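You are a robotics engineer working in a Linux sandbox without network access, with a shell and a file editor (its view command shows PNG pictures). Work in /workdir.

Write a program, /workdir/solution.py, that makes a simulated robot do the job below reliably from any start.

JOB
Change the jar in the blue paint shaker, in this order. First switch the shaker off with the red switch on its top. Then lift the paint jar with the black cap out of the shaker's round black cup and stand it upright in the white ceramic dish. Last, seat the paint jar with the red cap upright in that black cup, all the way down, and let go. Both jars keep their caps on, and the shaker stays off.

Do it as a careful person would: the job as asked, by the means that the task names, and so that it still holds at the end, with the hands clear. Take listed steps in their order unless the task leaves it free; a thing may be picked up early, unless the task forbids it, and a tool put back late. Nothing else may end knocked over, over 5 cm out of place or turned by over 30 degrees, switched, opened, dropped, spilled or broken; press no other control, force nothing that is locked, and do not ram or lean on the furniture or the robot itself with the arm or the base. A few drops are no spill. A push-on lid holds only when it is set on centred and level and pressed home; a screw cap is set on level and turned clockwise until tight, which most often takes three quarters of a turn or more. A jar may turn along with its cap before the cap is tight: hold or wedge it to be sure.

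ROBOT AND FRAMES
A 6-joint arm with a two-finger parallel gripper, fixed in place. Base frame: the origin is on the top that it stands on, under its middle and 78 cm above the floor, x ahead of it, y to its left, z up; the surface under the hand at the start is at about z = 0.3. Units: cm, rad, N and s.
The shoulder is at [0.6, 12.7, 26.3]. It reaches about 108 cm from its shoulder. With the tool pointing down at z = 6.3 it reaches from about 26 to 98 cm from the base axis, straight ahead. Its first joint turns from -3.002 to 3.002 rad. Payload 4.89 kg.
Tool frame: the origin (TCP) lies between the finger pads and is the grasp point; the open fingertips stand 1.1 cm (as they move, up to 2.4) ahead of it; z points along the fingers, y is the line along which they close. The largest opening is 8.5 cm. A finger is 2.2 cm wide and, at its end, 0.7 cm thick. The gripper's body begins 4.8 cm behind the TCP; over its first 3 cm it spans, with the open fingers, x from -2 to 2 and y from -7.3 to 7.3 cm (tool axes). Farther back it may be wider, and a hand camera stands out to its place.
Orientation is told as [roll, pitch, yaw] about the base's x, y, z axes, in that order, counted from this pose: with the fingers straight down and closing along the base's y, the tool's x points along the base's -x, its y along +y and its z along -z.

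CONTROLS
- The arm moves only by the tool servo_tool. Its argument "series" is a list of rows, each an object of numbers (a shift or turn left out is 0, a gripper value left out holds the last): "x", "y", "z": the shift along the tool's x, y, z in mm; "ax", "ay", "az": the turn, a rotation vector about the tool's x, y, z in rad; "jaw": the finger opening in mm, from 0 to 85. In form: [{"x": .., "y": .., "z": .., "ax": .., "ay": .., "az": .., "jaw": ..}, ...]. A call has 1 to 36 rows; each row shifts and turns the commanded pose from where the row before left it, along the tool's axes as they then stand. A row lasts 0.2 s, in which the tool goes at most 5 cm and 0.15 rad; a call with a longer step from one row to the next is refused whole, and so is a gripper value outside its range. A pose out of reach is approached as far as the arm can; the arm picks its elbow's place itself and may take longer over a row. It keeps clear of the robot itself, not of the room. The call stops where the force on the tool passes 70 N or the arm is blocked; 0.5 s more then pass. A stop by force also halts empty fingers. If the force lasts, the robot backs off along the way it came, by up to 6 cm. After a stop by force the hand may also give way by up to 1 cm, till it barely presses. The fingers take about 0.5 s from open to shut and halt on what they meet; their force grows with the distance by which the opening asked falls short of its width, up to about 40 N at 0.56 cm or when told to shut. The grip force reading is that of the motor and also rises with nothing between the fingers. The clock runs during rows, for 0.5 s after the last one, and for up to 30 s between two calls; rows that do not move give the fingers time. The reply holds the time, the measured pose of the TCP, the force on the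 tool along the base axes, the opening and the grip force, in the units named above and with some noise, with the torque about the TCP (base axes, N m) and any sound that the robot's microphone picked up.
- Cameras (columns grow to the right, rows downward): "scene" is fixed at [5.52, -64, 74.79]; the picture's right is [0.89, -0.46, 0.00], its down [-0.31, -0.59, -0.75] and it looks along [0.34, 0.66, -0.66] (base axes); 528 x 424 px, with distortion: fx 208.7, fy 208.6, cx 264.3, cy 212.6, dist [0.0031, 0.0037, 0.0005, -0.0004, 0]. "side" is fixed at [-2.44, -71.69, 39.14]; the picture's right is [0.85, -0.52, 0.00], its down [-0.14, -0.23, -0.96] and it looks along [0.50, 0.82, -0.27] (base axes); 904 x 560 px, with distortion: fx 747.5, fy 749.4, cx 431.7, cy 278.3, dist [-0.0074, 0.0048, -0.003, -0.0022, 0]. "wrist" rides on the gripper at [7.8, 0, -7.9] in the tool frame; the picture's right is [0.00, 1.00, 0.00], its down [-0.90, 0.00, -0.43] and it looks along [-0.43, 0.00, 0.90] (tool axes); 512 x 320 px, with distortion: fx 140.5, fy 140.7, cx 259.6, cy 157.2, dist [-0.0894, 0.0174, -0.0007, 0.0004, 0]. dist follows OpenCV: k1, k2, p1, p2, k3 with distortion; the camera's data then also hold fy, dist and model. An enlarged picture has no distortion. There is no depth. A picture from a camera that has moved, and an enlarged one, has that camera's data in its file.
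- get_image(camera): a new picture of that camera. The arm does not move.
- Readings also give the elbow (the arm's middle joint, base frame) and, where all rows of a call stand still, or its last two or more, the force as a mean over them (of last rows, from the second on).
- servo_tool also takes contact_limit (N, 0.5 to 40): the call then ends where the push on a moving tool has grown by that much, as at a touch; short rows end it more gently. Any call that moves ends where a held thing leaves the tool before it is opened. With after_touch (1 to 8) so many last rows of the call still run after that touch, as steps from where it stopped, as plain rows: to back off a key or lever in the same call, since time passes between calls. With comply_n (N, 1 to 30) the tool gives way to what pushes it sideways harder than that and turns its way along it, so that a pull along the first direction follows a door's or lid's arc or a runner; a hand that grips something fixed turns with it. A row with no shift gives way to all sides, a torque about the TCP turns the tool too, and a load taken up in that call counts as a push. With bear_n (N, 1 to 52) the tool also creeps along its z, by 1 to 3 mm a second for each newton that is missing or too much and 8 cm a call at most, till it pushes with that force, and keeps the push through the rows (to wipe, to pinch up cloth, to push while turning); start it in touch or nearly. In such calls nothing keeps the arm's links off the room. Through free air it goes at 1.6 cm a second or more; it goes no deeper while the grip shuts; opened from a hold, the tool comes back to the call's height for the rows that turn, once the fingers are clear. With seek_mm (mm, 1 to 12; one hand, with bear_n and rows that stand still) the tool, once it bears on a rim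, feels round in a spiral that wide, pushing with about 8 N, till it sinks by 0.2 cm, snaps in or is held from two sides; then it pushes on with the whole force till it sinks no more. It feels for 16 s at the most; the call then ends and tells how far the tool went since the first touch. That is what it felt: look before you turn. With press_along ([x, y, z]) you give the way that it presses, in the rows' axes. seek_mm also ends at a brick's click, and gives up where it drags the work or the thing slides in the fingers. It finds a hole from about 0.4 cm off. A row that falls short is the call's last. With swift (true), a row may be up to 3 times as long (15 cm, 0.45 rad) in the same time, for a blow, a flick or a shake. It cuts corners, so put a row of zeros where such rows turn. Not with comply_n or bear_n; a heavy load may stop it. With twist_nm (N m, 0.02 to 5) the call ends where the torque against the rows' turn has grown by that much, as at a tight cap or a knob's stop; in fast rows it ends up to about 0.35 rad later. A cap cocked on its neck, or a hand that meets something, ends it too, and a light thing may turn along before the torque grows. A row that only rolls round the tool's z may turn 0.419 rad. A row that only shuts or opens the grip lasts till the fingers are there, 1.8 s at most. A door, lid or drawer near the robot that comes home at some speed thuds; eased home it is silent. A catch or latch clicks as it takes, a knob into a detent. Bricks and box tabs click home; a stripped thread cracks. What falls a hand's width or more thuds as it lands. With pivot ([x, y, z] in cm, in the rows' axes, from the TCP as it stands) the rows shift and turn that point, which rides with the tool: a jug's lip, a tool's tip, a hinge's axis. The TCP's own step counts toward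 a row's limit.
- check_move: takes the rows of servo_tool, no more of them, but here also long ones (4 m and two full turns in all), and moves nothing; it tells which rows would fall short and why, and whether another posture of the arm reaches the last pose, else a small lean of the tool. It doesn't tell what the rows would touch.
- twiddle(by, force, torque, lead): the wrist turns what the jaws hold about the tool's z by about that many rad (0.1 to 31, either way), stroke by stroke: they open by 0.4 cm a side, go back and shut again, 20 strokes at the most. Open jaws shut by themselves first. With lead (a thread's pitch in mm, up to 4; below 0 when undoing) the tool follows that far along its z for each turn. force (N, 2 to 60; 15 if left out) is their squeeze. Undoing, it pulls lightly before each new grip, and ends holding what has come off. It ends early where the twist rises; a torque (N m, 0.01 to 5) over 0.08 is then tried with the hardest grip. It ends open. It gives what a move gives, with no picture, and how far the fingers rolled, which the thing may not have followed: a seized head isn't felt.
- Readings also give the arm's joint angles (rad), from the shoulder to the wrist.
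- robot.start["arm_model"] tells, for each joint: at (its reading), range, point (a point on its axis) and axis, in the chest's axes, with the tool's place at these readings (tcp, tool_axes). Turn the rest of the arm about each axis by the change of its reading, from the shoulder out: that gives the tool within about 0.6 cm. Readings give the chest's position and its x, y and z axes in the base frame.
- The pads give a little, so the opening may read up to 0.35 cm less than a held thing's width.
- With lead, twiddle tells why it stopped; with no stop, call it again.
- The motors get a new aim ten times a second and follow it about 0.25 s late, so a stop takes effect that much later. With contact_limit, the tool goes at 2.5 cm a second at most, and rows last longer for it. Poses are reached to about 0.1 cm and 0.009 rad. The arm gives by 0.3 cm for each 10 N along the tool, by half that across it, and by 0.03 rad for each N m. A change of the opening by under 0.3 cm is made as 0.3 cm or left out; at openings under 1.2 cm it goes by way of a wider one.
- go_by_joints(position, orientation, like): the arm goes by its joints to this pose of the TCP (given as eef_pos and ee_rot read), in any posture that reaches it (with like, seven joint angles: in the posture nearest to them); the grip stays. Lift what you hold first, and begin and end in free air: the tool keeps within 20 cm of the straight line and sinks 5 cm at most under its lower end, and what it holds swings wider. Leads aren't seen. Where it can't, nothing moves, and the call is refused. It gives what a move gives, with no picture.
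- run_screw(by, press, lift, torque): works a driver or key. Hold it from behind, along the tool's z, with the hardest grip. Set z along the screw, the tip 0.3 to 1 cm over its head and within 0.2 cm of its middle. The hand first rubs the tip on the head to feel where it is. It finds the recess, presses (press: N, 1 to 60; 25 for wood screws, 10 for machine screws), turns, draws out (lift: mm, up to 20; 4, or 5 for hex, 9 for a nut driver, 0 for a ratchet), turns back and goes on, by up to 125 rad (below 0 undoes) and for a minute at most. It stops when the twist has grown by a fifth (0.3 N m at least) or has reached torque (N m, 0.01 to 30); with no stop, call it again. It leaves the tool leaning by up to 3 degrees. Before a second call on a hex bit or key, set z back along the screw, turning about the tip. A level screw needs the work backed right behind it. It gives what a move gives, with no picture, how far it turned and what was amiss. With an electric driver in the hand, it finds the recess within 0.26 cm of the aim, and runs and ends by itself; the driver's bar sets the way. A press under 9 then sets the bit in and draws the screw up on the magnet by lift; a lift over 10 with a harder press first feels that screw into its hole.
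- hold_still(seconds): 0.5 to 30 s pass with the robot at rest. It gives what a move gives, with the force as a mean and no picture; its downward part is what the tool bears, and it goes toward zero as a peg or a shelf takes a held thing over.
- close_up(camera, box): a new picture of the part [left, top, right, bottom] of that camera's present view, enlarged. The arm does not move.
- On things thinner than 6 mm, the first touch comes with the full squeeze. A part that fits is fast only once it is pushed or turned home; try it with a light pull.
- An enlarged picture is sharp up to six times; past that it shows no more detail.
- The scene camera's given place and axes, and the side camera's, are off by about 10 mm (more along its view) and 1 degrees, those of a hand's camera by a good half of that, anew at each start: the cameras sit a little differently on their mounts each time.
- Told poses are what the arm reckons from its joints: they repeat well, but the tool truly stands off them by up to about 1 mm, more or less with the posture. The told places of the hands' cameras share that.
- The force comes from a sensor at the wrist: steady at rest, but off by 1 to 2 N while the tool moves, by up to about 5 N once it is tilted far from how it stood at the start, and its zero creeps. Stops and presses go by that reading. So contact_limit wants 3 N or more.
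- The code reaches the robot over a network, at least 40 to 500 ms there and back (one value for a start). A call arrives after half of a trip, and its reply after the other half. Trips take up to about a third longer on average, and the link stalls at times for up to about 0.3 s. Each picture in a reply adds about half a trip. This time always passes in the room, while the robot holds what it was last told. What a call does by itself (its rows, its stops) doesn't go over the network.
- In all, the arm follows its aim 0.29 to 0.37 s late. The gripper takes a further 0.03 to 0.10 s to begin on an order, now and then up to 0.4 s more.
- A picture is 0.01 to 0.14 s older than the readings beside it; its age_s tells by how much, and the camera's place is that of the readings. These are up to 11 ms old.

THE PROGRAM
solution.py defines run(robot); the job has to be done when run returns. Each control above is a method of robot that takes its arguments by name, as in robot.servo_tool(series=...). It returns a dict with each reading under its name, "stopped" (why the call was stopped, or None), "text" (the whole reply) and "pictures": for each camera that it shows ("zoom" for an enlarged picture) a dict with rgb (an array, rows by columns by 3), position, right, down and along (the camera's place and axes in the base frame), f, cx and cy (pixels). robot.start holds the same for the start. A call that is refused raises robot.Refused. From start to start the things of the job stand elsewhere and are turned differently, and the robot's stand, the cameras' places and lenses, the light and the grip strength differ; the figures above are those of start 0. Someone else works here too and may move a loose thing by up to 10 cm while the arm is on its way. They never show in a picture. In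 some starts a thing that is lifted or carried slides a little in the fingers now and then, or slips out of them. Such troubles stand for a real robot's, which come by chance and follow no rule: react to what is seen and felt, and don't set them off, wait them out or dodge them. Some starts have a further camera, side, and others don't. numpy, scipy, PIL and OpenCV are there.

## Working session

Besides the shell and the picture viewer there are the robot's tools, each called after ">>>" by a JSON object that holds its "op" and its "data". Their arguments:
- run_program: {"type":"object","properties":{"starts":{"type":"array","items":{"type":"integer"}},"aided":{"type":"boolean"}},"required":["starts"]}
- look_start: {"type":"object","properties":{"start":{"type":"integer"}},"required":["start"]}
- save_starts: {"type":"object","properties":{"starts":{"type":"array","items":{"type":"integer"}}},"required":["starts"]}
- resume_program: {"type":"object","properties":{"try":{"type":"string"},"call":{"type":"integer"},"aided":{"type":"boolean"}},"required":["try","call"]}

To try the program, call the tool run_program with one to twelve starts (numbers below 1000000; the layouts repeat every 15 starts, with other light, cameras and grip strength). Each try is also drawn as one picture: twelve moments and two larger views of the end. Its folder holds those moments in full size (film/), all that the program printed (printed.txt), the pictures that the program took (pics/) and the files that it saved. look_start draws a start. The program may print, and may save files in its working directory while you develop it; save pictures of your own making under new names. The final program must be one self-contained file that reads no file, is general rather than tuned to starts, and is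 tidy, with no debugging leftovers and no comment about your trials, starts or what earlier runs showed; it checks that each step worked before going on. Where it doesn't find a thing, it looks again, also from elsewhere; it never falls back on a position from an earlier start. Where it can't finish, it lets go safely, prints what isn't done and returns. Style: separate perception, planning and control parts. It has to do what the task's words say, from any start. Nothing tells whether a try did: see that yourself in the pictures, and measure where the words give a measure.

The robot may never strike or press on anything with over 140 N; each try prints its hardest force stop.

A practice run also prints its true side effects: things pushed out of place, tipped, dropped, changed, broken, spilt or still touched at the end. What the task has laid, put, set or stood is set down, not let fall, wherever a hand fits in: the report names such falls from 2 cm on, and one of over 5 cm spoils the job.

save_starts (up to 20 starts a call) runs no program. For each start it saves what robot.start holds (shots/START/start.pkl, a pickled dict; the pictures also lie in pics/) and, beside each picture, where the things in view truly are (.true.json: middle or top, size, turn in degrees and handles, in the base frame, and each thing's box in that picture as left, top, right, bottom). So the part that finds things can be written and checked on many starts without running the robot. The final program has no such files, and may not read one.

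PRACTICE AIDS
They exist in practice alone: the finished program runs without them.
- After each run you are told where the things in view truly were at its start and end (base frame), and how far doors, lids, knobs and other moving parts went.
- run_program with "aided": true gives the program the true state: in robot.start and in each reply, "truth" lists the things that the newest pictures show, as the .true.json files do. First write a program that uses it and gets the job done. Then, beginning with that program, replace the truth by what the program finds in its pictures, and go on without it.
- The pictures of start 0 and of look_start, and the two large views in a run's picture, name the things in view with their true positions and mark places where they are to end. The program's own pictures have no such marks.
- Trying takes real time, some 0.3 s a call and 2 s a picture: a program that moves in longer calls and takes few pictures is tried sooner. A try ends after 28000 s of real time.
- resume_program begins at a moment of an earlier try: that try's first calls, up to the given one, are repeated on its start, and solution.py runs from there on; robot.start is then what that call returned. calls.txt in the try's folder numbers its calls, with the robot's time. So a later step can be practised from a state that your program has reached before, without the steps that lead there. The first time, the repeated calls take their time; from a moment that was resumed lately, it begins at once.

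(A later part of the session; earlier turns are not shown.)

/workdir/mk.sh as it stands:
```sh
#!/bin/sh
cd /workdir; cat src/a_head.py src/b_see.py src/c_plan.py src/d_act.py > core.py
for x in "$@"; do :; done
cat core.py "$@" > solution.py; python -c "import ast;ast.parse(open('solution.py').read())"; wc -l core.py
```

>>> {"op": "run_program", "data": {"starts": [103,109,111,112,113,114], "aided": true}}

```text
start 103: the program ran to its end; ended at 407 s after 206 calls; force stops 0; side effects: none; picture: runs/047_start103/film.png
truly, at the start (base frame, cm): paint shaker switch middle [74.0, 17.9, 5.1], turned to 14.0 degrees (shut -14.0, open 14.0); black paint jar middle [75.9, 23.2, 7.8], turned -41.0 degrees; thinner dish middle [48.5, -42.4, 1.2], turned 125.0 degrees; red paint jar middle [53.7, -15.6, 2.5], turned -45.0 degrees; shaker well top [75.9, 23.1, 5.6], turned -39.0 degrees; red paint jar cap middle [53.7, -15.6, 4.5], turned -45.0 degrees; boom middle [65.7, 10.7, 4.9], turned to 0.0 degrees (shut 0.0, open 45.0); boom extension middle [62.6, 13.8, 5.0], slid to 0.0 (shut 0.0, open 15.0); cocktail stick middle [54.7, -2.2, 0.4], turned -45.0 degrees; pin drill middle [59.7, 4.8, 0.7], turned -45.0 degrees; boom turntable middle [73.2, 3.2, 3.0], turned -45.0 degrees; rear left wheel middle [41.2, -4.7, 2.5], turned to -0.0 degrees (shut 0.0, open 360.0); rinsing jar middle [75.0, -12.7, 4.3], turned -45.0 degrees; wooden stand middle [73.2, 3.2, 1.4], turned -45.0 degrees; model fire axe middle [53.0, 11.6, 0.4], turned -45.0 degrees; stirring stick middle [83.7, -2.4, 6.8], turned -41.0 degrees
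truly, at the end (base frame, cm): paint shaker switch middle [73.9, 17.9, 5.1], turned to -14.0 degrees (shut -14.0, open 14.0); black paint jar middle [48.5, -42.1, 2.6], turned -81.0 degrees; thinner dish middle [48.5, -42.4, 1.2], turned 125.0 degrees; red paint jar middle [75.8, 23.5, 7.8], turned -61.0 degrees; shaker well top [75.7, 23.5, 5.6], turned 46.0 degrees; red paint jar cap middle [75.8, 23.5, 9.8], turned -61.0 degrees; shaker cup middle [75.7, 23.5, 6.1], turned to 100890.4 degrees (shut 0.0, open 360.0); paint shaker middle [74.4, 22.2, 2.4], turned -45.0 degrees; bench lamp plug middle [90.0, 22.1, 15.0], turned -45.0 degrees; paint shaker plug middle [73.1, 39.1, 15.0], turned -45.0 degrees; paint shaker cord middle [72.1, 35.9, 3.7]; model ladder middle [70.2, 14.4, 0.5], turned -44.0 degrees; bench lamp cord middle [89.6, 18.9, 3.6]; boom middle [65.7, 10.7, 4.9], turned to 0.0 degrees (shut 0.0, open 45.0); boom extension middle [62.6, 13.8, 5.0], slid to 0.0 (shut 0.0, open 15.0); model ladder middle [69.0, 12.4, 0.5], turned -43.0 degrees
truly, parts that move: paint shaker switch turns from -14 (shut) to 14 (open) degrees: 14 at the start, -14 to 14 on the way, -14 at the end; boom turns from 0 (shut) to 45 (open) degrees: 0 at the start, 0 to 0 on the way, 0 at the end; boom extension slides from 0 (shut) to 150 (open) mm: 0 at the start, 0 to 0 on the way, 0 at the end; rear left wheel turns from 0 (shut) to 360 (open) degrees: -0 at the start, -0 to -0 on the way, -0 at the end; shaker cup turns from 0 (shut) to 360 (open) degrees: 80735.4 at the start, 80735.4 to 100890 on the way, 100890 at the end; bench lamp switch turns from -14 (shut) to 14 (open) degrees: 14 at the start, 14 to 14 on the way, 14 at the end; rear right wheel turns from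 0 (shut) to 360 (open) degrees: -0 at the start, -0 to -0 on the way, -0 at the end; top drawer unit drawer slides from 0 (shut) to 455 (open) mm: 0 at the start, 0 to 0 on the way, 0 at the end
Trying to stand the black jar in the dish: the jar slipped out of the fingers.
Trying to seat the red jar in the cup: the jar slipped out of the fingers.
Done.

start 109: the program ran to its end; ended at 550 s after 282 calls; force stops 0; side effects: none; picture: runs/047_start109/film.png
truly, at the start (base frame, cm): paint shaker switch middle [74.0, 17.9, 5.1], turned to 14.0 degrees (shut -14.0, open 14.0); black paint jar middle [75.4, 23.4, 7.8], turned 156.0 degrees; thinner dish middle [43.0, -31.0, 1.2], turned 99.0 degrees; red paint jar middle [53.7, -15.6, 2.5], turned -45.0 degrees; shaker well top [75.4, 23.4, 5.6], turned 158.0 degrees; red paint jar cap middle [53.7, -15.6, 4.5], turned -45.0 degrees; wax tin middle [59.0, -30.1, 0.8], turned -45.0 degrees; rear left wheel middle [41.2, -4.7, 2.5], turned to -0.0 degrees (shut 0.0, open 360.0); mixing cup middle [73.5, -28.3, 2.1], turned -45.0 degrees; cocktail stick middle [54.7, -2.2, 0.4], turned -45.0 degrees; rinsing jar middle [75.0, -12.7, 4.3], turned -45.0 degrees; cement brush middle [71.1, -43.6, 0.3], turned -47.0 degrees; wide paint brush middle [73.7, -41.1, 0.4], turned -41.0 degrees; fine paint brush middle [75.9, -38.8, 0.3], turned -44.0 degrees; mixing cup middle [80.3, -31.5, 2.1], turned -45.0 degrees; dusting brush middle [70.1, -47.9, 0.5], turned -44.0 degrees
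truly, at the end (base frame, cm): paint shaker switch middle [74.0, 17.9, 5.1], turned to -14.0 degrees (shut -14.0, open 14.0); black paint jar middle [42.8, -30.8, 2.6], turned -8.0 degrees; thinner dish middle [43.0, -31.0, 1.2], turned 99.0 degrees; red paint jar middle [75.5, 23.5, 7.8], turned -118.0 degrees; shaker well top [75.4, 23.5, 5.6], turned 152.0 degrees; red paint jar cap middle [75.5, 23.5, 9.8], turned -118.0 degrees; shaker cup middle [75.4, 23.5, 6.1], turned to 80117.5 degrees (shut 0.0, open 360.0); paint shaker middle [74.5, 22.2, 2.4], turned -45.0 degrees; bench lamp plug middle [90.0, 22.1, 15.0], turned -45.0 degrees; paint shaker plug middle [73.1, 39.1, 15.0], turned -45.0 degrees; paint shaker cord middle [72.2, 35.9, 3.7]; model ladder middle [70.2, 14.4, 0.5], turned -44.0 degrees; bench lamp cord middle [89.6, 18.9, 3.6]; boom extension middle [62.5, 13.6, 5.0], slid to -0.0 (shut 0.0, open 15.0); boom middle [65.5, 10.3, 4.9], turned to 0.0 degrees (shut 0.0, open 45.0); model ladder middle [68.6, 11.9, 0.5], turned -46.0 degrees
truly, parts that move: paint shaker switch turns from -14 (shut) to 14 (open) degrees: 14 at the start, -14 to 14 on the way, -14 at the end; rear left wheel turns from 0 (shut) to 360 (open) degrees: -0 at the start, -0 to -0 on the way, -0 at the end; shaker cup turns from 0 (shut) to 360 (open) degrees: 62861.5 at the start, 62861.5 to 80117.6 on the way, 80117.5 at the end; boom turns from 0 (shut) to 45 (open) degrees: 0 at the start, 0 to 0 on the way, 0 at the end; boom extension slides from 0 (shut) to 150 (open) mm: 0 at the start, 0 to 0 on the way, -0 at the end; bench lamp switch turns from -14 (shut) to 14 (open) degrees: 14 at the start, 14 to 14 on the way, 14 at the end; rear right wheel turns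 from 0 (shut) to 360 (open) degrees: -0 at the start, -0 to -0 on the way, -0 at the end
Trying to stand the black jar in the dish: the jar slipped out of the fingers.
Trying to stand the black jar in the dish: the jar slipped out of the fingers.
Trying to seat the red jar in the cup: the jar slipped out of the fingers.
Done.

start 111: the program ran to its end; ended at 655 s after 313 calls; force stops 0; side effects: none; picture: runs/047_start111/film.png
truly, at the start (base frame, cm): paint shaker switch middle [74.0, 17.9, 5.1], turned to 14.0 degrees (shut -14.0, open 14.0); black paint jar middle [75.8, 23.6, 7.8], turned 50.0 degrees; thinner dish middle [23.0, -28.9, 1.2], turned 52.0 degrees; red paint jar middle [53.7, -15.6, 2.5], turned -45.0 degrees; shaker well top [75.8, 23.6, 5.6], turned 52.0 degrees; boom rest middle [27.2, 13.6, 7.5], turned -44.0 degrees; model fire truck middle [34.6, 6.4, 4.4], turned -44.0 degrees; truck cab middle [21.8, 18.7, 6.1], turned -44.0 degrees; chrome bumper middle [42.8, 28.1, 1.7], turned 48.0 degrees; paper towel middle [41.5, 26.8, 0.3], its own corners [[24.7, 28.4, 0.3], [44.3, 10.3, 0.7], [58.7, 24.8, 0.3], [38.6, 43.5, 0.3]], 100% lying open; boom extension middle [62.6, 13.8, 5.0], slid to 0.0 (shut 0.0, open 15.0); wooden block middle [58.7, 17.7, 2.3], turned -45.0 degrees; paper towel middle [42.2, 28.9, 0.4], its own corners [[25.8, 31.9, 0.4], [43.8, 11.7, 0.4], [58.9, 25.6, 0.4], [39.8, 46.5, 0.3]], 100% lying open; rear left wheel middle [41.2, -4.7, 2.5], turned to -0.0 degrees (shut 0.0, open 360.0); front left wheel middle [20.6, 14.1, 2.5], turned to -0.0 degrees (shut 0.0, open 360.0); magnifier head middle [13.0, 29.7, 47.4], turned to -0.0 degrees (shut -15.0, open 60.0)
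truly, at the end (base frame, cm): paint shaker switch middle [74.0, 17.9, 5.1], turned to -14.0 degrees (shut -14.0, open 14.0); black paint jar middle [23.1, -28.8, 2.6], turned 115.0 degrees; thinner dish middle [23.0, -28.9, 1.2], turned 52.0 degrees; red paint jar middle [76.0, 23.4, 7.8], turned 4.0 degrees; shaker well top [76.0, 23.4, 5.6], turned 9.0 degrees; red paint jar cap middle [76.0, 23.4, 9.8], turned 4.0 degrees; shaker cup middle [76.0, 23.4, 6.1], turned to 93294.2 degrees (shut 0.0, open 360.0); paint shaker middle [74.5, 22.2, 2.4], turned -45.0 degrees; bench lamp plug middle [90.0, 22.1, 15.0], turned -45.0 degrees; paint shaker plug middle [73.1, 39.1, 15.0], turned -45.0 degrees; paint shaker cord middle [72.2, 35.9, 3.7]; model ladder middle [70.2, 14.4, 0.5], turned -44.0 degrees; bench lamp cord middle [89.6, 18.9, 3.6]; boom middle [65.8, 11.0, 4.9], turned to 1.0 degrees (shut 0.0, open 45.0); boom extension middle [62.8, 14.2, 5.0], slid to 0.0 (shut 0.0, open 15.0); model ladder middle [69.0, 12.4, 0.5], turned -43.0 degrees
truly, parts that move: paint shaker switch turns from -14 (shut) to 14 (open) degrees: 14 at the start, -14 to 14 on the way, -14 at the end; boom extension slides from 0 (shut) to 150 (open) mm: 0 at the start, 0 to 0 on the way, 0 at the end; rear left wheel turns from 0 (shut) to 360 (open) degrees: -0 at the start, -0 to -0 on the way, -0 at the end; front left wheel turns from 0 (shut) to 360 (open) degrees: -0 at the start, -0 to -0 on the way, -0 at the end; magnifier head turns from -15 (shut) to 60 (open) degrees: -0 at the start, -0 to -0 on the way, -0 at the end; shaker cup turns from 0 (shut) to 360 (open) degrees: 75047.4 at the start, 75047.4 to 93294.3 on the way, 93294.2 at the end; boom turns from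 0 (shut) to 45 (open) degrees: 0 at the start, 0 to 1 on the way, 1 at the end; bench lamp switch turns from -14 (shut) to 14 (open) degrees: 14 at the start, 14 to 14 on the way, 14 at the end
Trying to stand the black jar in the dish: the jar slipped out of the fingers.
Trying to seat the red jar in the cup: the jar slipped out of the fingers.
Trying to seat the red jar in the cup: the jar slipped out of the fingers.
Done.

start 112: the program ran to its end; ended at 552 s after 263 calls; force stops 0; side effects: none; picture: runs/047_start112/film.png
truly, at the start (base frame, cm): paint shaker switch middle [70.5, 21.4, 5.1], turned to 14.0 degrees (shut -14.0, open 14.0); black paint jar middle [71.9, 26.6, 7.8], turned -135.0 degrees; thinner dish middle [20.2, -27.8, 1.2], turned 127.0 degrees; red paint jar middle [50.2, -12.0, 2.5], turned -45.0 degrees; shaker well top [71.9, 26.6, 5.6], turned -133.0 degrees; magnifier head middle [9.4, 33.2, 47.4], turned to -0.0 degrees (shut -15.0, open 60.0); truck cab middle [18.3, 22.2, 6.1], turned -44.0 degrees; mirror head middle [25.8, 34.1, 0.5], turned -45.0 degrees; tub lid middle [20.7, 42.7, 0.7], turned -45.0 degrees; boom rest middle [23.7, 17.1, 7.5], turned -44.0 degrees; chrome bumper middle [39.3, 31.6, 1.7], turned 48.0 degrees; paper towel middle [38.6, 32.5, 0.4], its own corners [[22.3, 35.4, 0.4], [40.3, 15.3, 0.4], [55.4, 29.1, 0.4], [36.2, 50.0, 0.3]], 100% lying open; thinner bottle cap middle [42.1, 66.2, 15.3], turned -37.0 degrees; paper towel middle [38.0, 30.4, 0.3], its own corners [[21.2, 32.0, 0.3], [40.8, 13.8, 0.7], [55.1, 28.3, 0.3], [35.0, 47.1, 0.3]], 100% lying open; silver paint jar cap middle [40.2, 58.5, 5.6], turned -53.0 degrees; ladder bracket middle [34.2, 23.8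, 0.5], turned 174.0 degrees
truly, at the end (base frame, cm): paint shaker switch middle [70.5, 21.4, 5.1], turned to -14.0 degrees (shut -14.0, open 14.0); black paint jar middle [20.3, -27.8, 2.6], turned 118.0 degrees; thinner dish middle [20.2, -27.8, 1.2], turned 127.0 degrees; red paint jar middle [71.8, 26.7, 7.8], turned 176.0 degrees; shaker well top [71.8, 26.8, 5.6], turned -172.0 degrees; red paint jar cap middle [71.8, 26.7, 9.8], turned 176.0 degrees; shaker cup middle [71.8, 26.8, 6.1], turned to 103913.0 degrees (shut 0.0, open 360.0); paint shaker middle [71.0, 25.7, 2.4], turned -45.0 degrees; bench lamp plug middle [86.5, 25.7, 15.0], turned -45.0 degrees; paint shaker plug middle [69.5, 42.6, 15.0], turned -45.0 degrees; model ladder middle [66.7, 17.9, 0.5], turned -44.0 degrees; paint shaker cord middle [68.7, 39.4, 3.7]; boom extension middle [60.9, 19.2, 2.6], slid to 0.01 (shut 0.0, open 15.0); boom middle [63.3, 15.6, 3.3], turned to 0.0 degrees (shut 0.0, open 45.0); model ladder middle [65.5, 16.0, 0.5], turned -43.0 degrees; bench lamp cord middle [86.1, 22.4, 3.6]
truly, parts that move: paint shaker switch turns from -14 (shut) to 14 (open) degrees: 14 at the start, -14 to 14 on the way, -14 at the end; magnifier head turns from -15 (shut) to 60 (open) degrees: -0 at the start, -0 to -0 on the way, -0 at the end; rear left wheel turns from 0 (shut) to 360 (open) degrees: -0 at the start, -0 to -0 on the way, -0 at the end; shaker cup turns from 0 (shut) to 360 (open) degrees: 85451.4 at the start, 85451.4 to 103913 on the way, 103913 at the end; boom turns from 0 (shut) to 45 (open) degrees: 0 at the start, 0 to 1.2 on the way, 0 at the end; boom extension slides from 0 (shut) to 150 (open) mm: 0 at the start, 0 to 0.1 on the way, 0.1 at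 the end; bench lamp switch turns from -14 (shut) to 14 (open) degrees: 14 at the start, 14 to 14 on the way, 14 at the end; rear right wheel turns from 0 (shut) to 360 (open) degrees: -0 at the start, -0 to -0 on the way, -0 at the end
Trying to stand the black jar in the dish: the jar slipped out of the fingers.
Trying to seat the red jar in the cup: the jar slipped out of the fingers.
Done.

start 113: the program ran to its end; ended at 438 s after 235 calls; force stops 0; side effects: none; picture: runs/047_start113/film.png
truly, at the start (base frame, cm): paint shaker switch middle [74.0, 17.9, 5.1], turned to 14.0 degrees (shut -14.0, open 14.0); black paint jar middle [76.0, 23.2, 7.8], turned -26.0 degrees; thinner dish middle [30.1, -33.4, 1.2], turned 98.0 degrees; red paint jar middle [53.7, -15.6, 2.5], turned -45.0 degrees; shaker well top [75.9, 23.2, 5.6], turned -24.0 degrees; boom middle [65.7, 10.7, 4.9], turned to 0.0 degrees (shut 0.0, open 45.0); boom extension middle [62.6, 13.8, 5.0], slid to 0.0 (shut 0.0, open 15.0); boom turntable middle [73.2, 3.2, 3.0], turned -45.0 degrees; pin drill middle [59.7, 4.8, 0.7], turned -45.0 degrees; wooden stand middle [73.2, 3.2, 1.4], turned -45.0 degrees; red paint jar cap middle [53.7, -15.6, 4.5], turned -45.0 degrees; cocktail stick middle [54.7, -2.2, 0.4], turned -45.0 degrees; stirring stick middle [83.7, -2.4, 6.8], turned -41.0 degrees; rinsing jar middle [75.0, -12.7, 4.3], turned -45.0 degrees; stirring stick middle [84.6, -3.0, 6.6], turned -45.0 degrees; putty stick middle [50.3, 2.9, 0.5], turned -45.0 degrees
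truly, at the end (base frame, cm): paint shaker switch middle [74.0, 17.9, 5.1], turned to -14.0 degrees (shut -14.0, open 14.0); black paint jar middle [30.0, -33.2, 2.6], turned -142.0 degrees; thinner dish middle [30.1, -33.4, 1.2], turned 98.0 degrees; red paint jar middle [75.7, 23.7, 7.8], turned -143.0 degrees; shaker well top [75.7, 23.6, 5.6], turned 81.0 degrees; red paint jar cap middle [75.7, 23.7, 9.8], turned -143.0 degrees; shaker cup middle [75.7, 23.6, 6.1], turned to 90485.6 degrees (shut 0.0, open 360.0); paint shaker middle [74.5, 22.2, 2.4], turned -45.0 degrees; bench lamp plug middle [90.0, 22.1, 15.0], turned -45.0 degrees; paint shaker plug middle [73.1, 39.1, 15.0], turned -45.0 degrees; paint shaker cord middle [72.2, 35.9, 3.7]; model ladder middle [70.2, 14.4, 0.5], turned -44.0 degrees; bench lamp cord middle [89.6, 18.9, 3.6]; boom middle [65.7, 10.7, 4.9], turned to 0.0 degrees (shut 0.0, open 45.0); boom extension middle [62.6, 13.8, 5.0], slid to 0.0 (shut 0.0, open 15.0); model ladder middle [69.0, 12.4, 0.5], turned -43.0 degrees
truly, parts that move: paint shaker switch turns from -14 (shut) to 14 (open) degrees: 14 at the start, -14 to 14 on the way, -14 at the end; boom turns from 0 (shut) to 45 (open) degrees: 0 at the start, 0 to 0 on the way, 0 at the end; boom extension slides from 0 (shut) to 150 (open) mm: 0 at the start, 0 to 0 on the way, 0 at the end; rear left wheel turns from 0 (shut) to 360 (open) degrees: -0 at the start, -0 to -0 on the way, -0 at the end; shaker cup turns from 0 (shut) to 360 (open) degrees: 72905.4 at the start, 72905.4 to 90485.6 on the way, 90485.6 at the end; bench lamp switch turns from -14 (shut) to 14 (open) degrees: 14 at the start, 14 to 14 on the way, 14 at the end; rear right wheel turns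 from 0 (shut) to 360 (open) degrees: -0 at the start, -0 to -0 on the way, -0 at the end
Trying to stand the black jar in the dish: the jar slipped out of the fingers.
Trying to seat the red jar in the cup: the jar slipped out of the fingers.
Done.

start 114: the program ran to its end; ended at 466 s after 235 calls; force stops 0; side effects: none; picture: runs/047_start114/film.png
truly, at the start (base frame, cm): paint shaker switch middle [74.0, 17.9, 5.1], turned to 14.0 degrees (shut -14.0, open 14.0); black paint jar middle [75.8, 23.6, 7.8], turned 50.0 degrees; thinner dish middle [38.3, -44.3, 1.2], turned 115.0 degrees; red paint jar middle [53.7, -15.6, 2.5], turned -45.0 degrees; shaker well top [75.8, 23.6, 5.6], turned 52.0 degrees; magnifier head middle [13.0, 29.7, 47.4], turned to -0.0 degrees (shut -15.0, open 60.0); boom rest middle [27.2, 13.6, 7.5], turned -44.0 degrees; truck cab middle [21.8, 18.7, 6.1], turned -44.0 degrees; chrome bumper middle [42.8, 28.1, 1.7], turned 48.0 degrees; paper towel middle [41.5, 26.8, 0.3], its own corners [[24.7, 28.4, 0.3], [44.3, 10.3, 0.7], [58.7, 24.8, 0.3], [38.6, 43.5, 0.3]], 100% lying open; paper towel middle [42.2, 28.9, 0.4], its own corners [[25.8, 31.9, 0.4], [43.8, 11.7, 0.4], [58.9, 25.6, 0.4], [39.8, 46.5, 0.3]], 100% lying open; ladder bracket middle [37.8, 20.3, 0.5], turned 174.0 degrees; headlight bezel middle [46.2, 21.1, 0.6], turned -30.0 degrees; ladder bracket middle [40.5, 17.8, 0.5], turned -53.0 degrees; model fire truck middle [34.6, 6.4, 4.4], turned -44.0 degrees; ladder bracket middle [42.3, 16.2, 0.5], turned 108.0 degrees
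truly, at the end (base frame, cm): paint shaker switch middle [74.0, 17.9, 5.1], turned to -14.0 degrees (shut -14.0, open 14.0); black paint jar middle [38.1, -44.1, 2.6], turned 24.0 degrees; thinner dish middle [38.3, -44.3, 1.2], turned 115.0 degrees; red paint jar middle [75.4, 23.1, 7.8], turned 105.0 degrees; shaker well top [75.4, 23.1, 5.6], turned -136.0 degrees; red paint jar cap middle [75.4, 23.1, 9.8], turned 105.0 degrees; shaker cup middle [75.4, 23.1, 6.1], turned to 100349.4 degrees (shut 0.0, open 360.0); paint shaker middle [74.5, 22.2, 2.4], turned -45.0 degrees; bench lamp plug middle [90.0, 22.1, 15.0], turned -45.0 degrees; paint shaker plug middle [73.1, 39.1, 15.0], turned -45.0 degrees; model ladder middle [70.2, 14.4, 0.5], turned -44.0 degrees; paint shaker cord middle [72.2, 35.9, 3.7]; bench lamp cord middle [89.6, 18.9, 3.6]; boom middle [65.5, 10.6, 4.9], turned to 0.0 degrees (shut 0.0, open 45.0); boom extension middle [62.5, 13.8, 5.0], slid to 0.02 (shut 0.0, open 15.0); model ladder middle [69.0, 12.4, 0.5], turned -43.0 degrees
truly, parts that move: paint shaker switch turns from -14 (shut) to 14 (open) degrees: 14 at the start, -14 to 14 on the way, -14 at the end; magnifier head turns from -15 (shut) to 60 (open) degrees: -0 at the start, -0 to -0 on the way, -0 at the end; rear left wheel turns from 0 (shut) to 360 (open) degrees: -0 at the start, -0 to -0 on the way, -0 at the end; shaker cup turns from 0 (shut) to 360 (open) degrees: 81671.4 at the start, 81671.4 to 100350 on the way, 100349 at the end; boom turns from 0 (shut) to 45 (open) degrees: 0 at the start, 0 to 0 on the way, 0 at the end; boom extension slides from 0 (shut) to 150 (open) mm: 0 at the start, 0 to 0.2 on the way, 0.2 at the end; bench lamp switch turns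 from -14 (shut) to 14 (open) degrees: 14 at the start, 14 to 14 on the way, 14 at the end; rear right wheel turns from 0 (shut) to 360 (open) degrees: -0 at the start, -0 to -0 on the way, -0 at the end
Trying to stand the black jar in the dish: the jar slipped out of the fingers.
Trying to seat the red jar in the cup: the jar slipped out of the fingers.
Done.
```

```bash
cd /workdir && ./mk.sh && mkdir -p src_048 && cp src/*.py src_048/ && cp solution.py src_048/solution_048.py && grep -n -i -E "_log|truth|pickle|open\(|start[0-9]|trial|debug" solution.py; awk 'length>120' solution.py | wc -l; python -m pyflakes solution.py 2>&1 | head; md5sum solution.py
```

```text
1387 core.py
336:    def misses(trial, specks):
337:        views = [View(picture, trial) for picture in pictures]
340:        return np.concatenate(gaps + [trial / [30, 30, 30, 0.6, 0.6, 0.6]])
1022:    def open(self, opening_mm=None):
1172:        self.arm.open(opening)
1199:        self.arm.open(JAW_OPEN_MM)
1240:        self.arm.open()
1308:        self.arm.open(JAW_OPEN_MM)
1345:            self.arm.open()
0
python3.13: No module named pyflakes
483644e8cac52029774736280a18fb1d  solution.py
```

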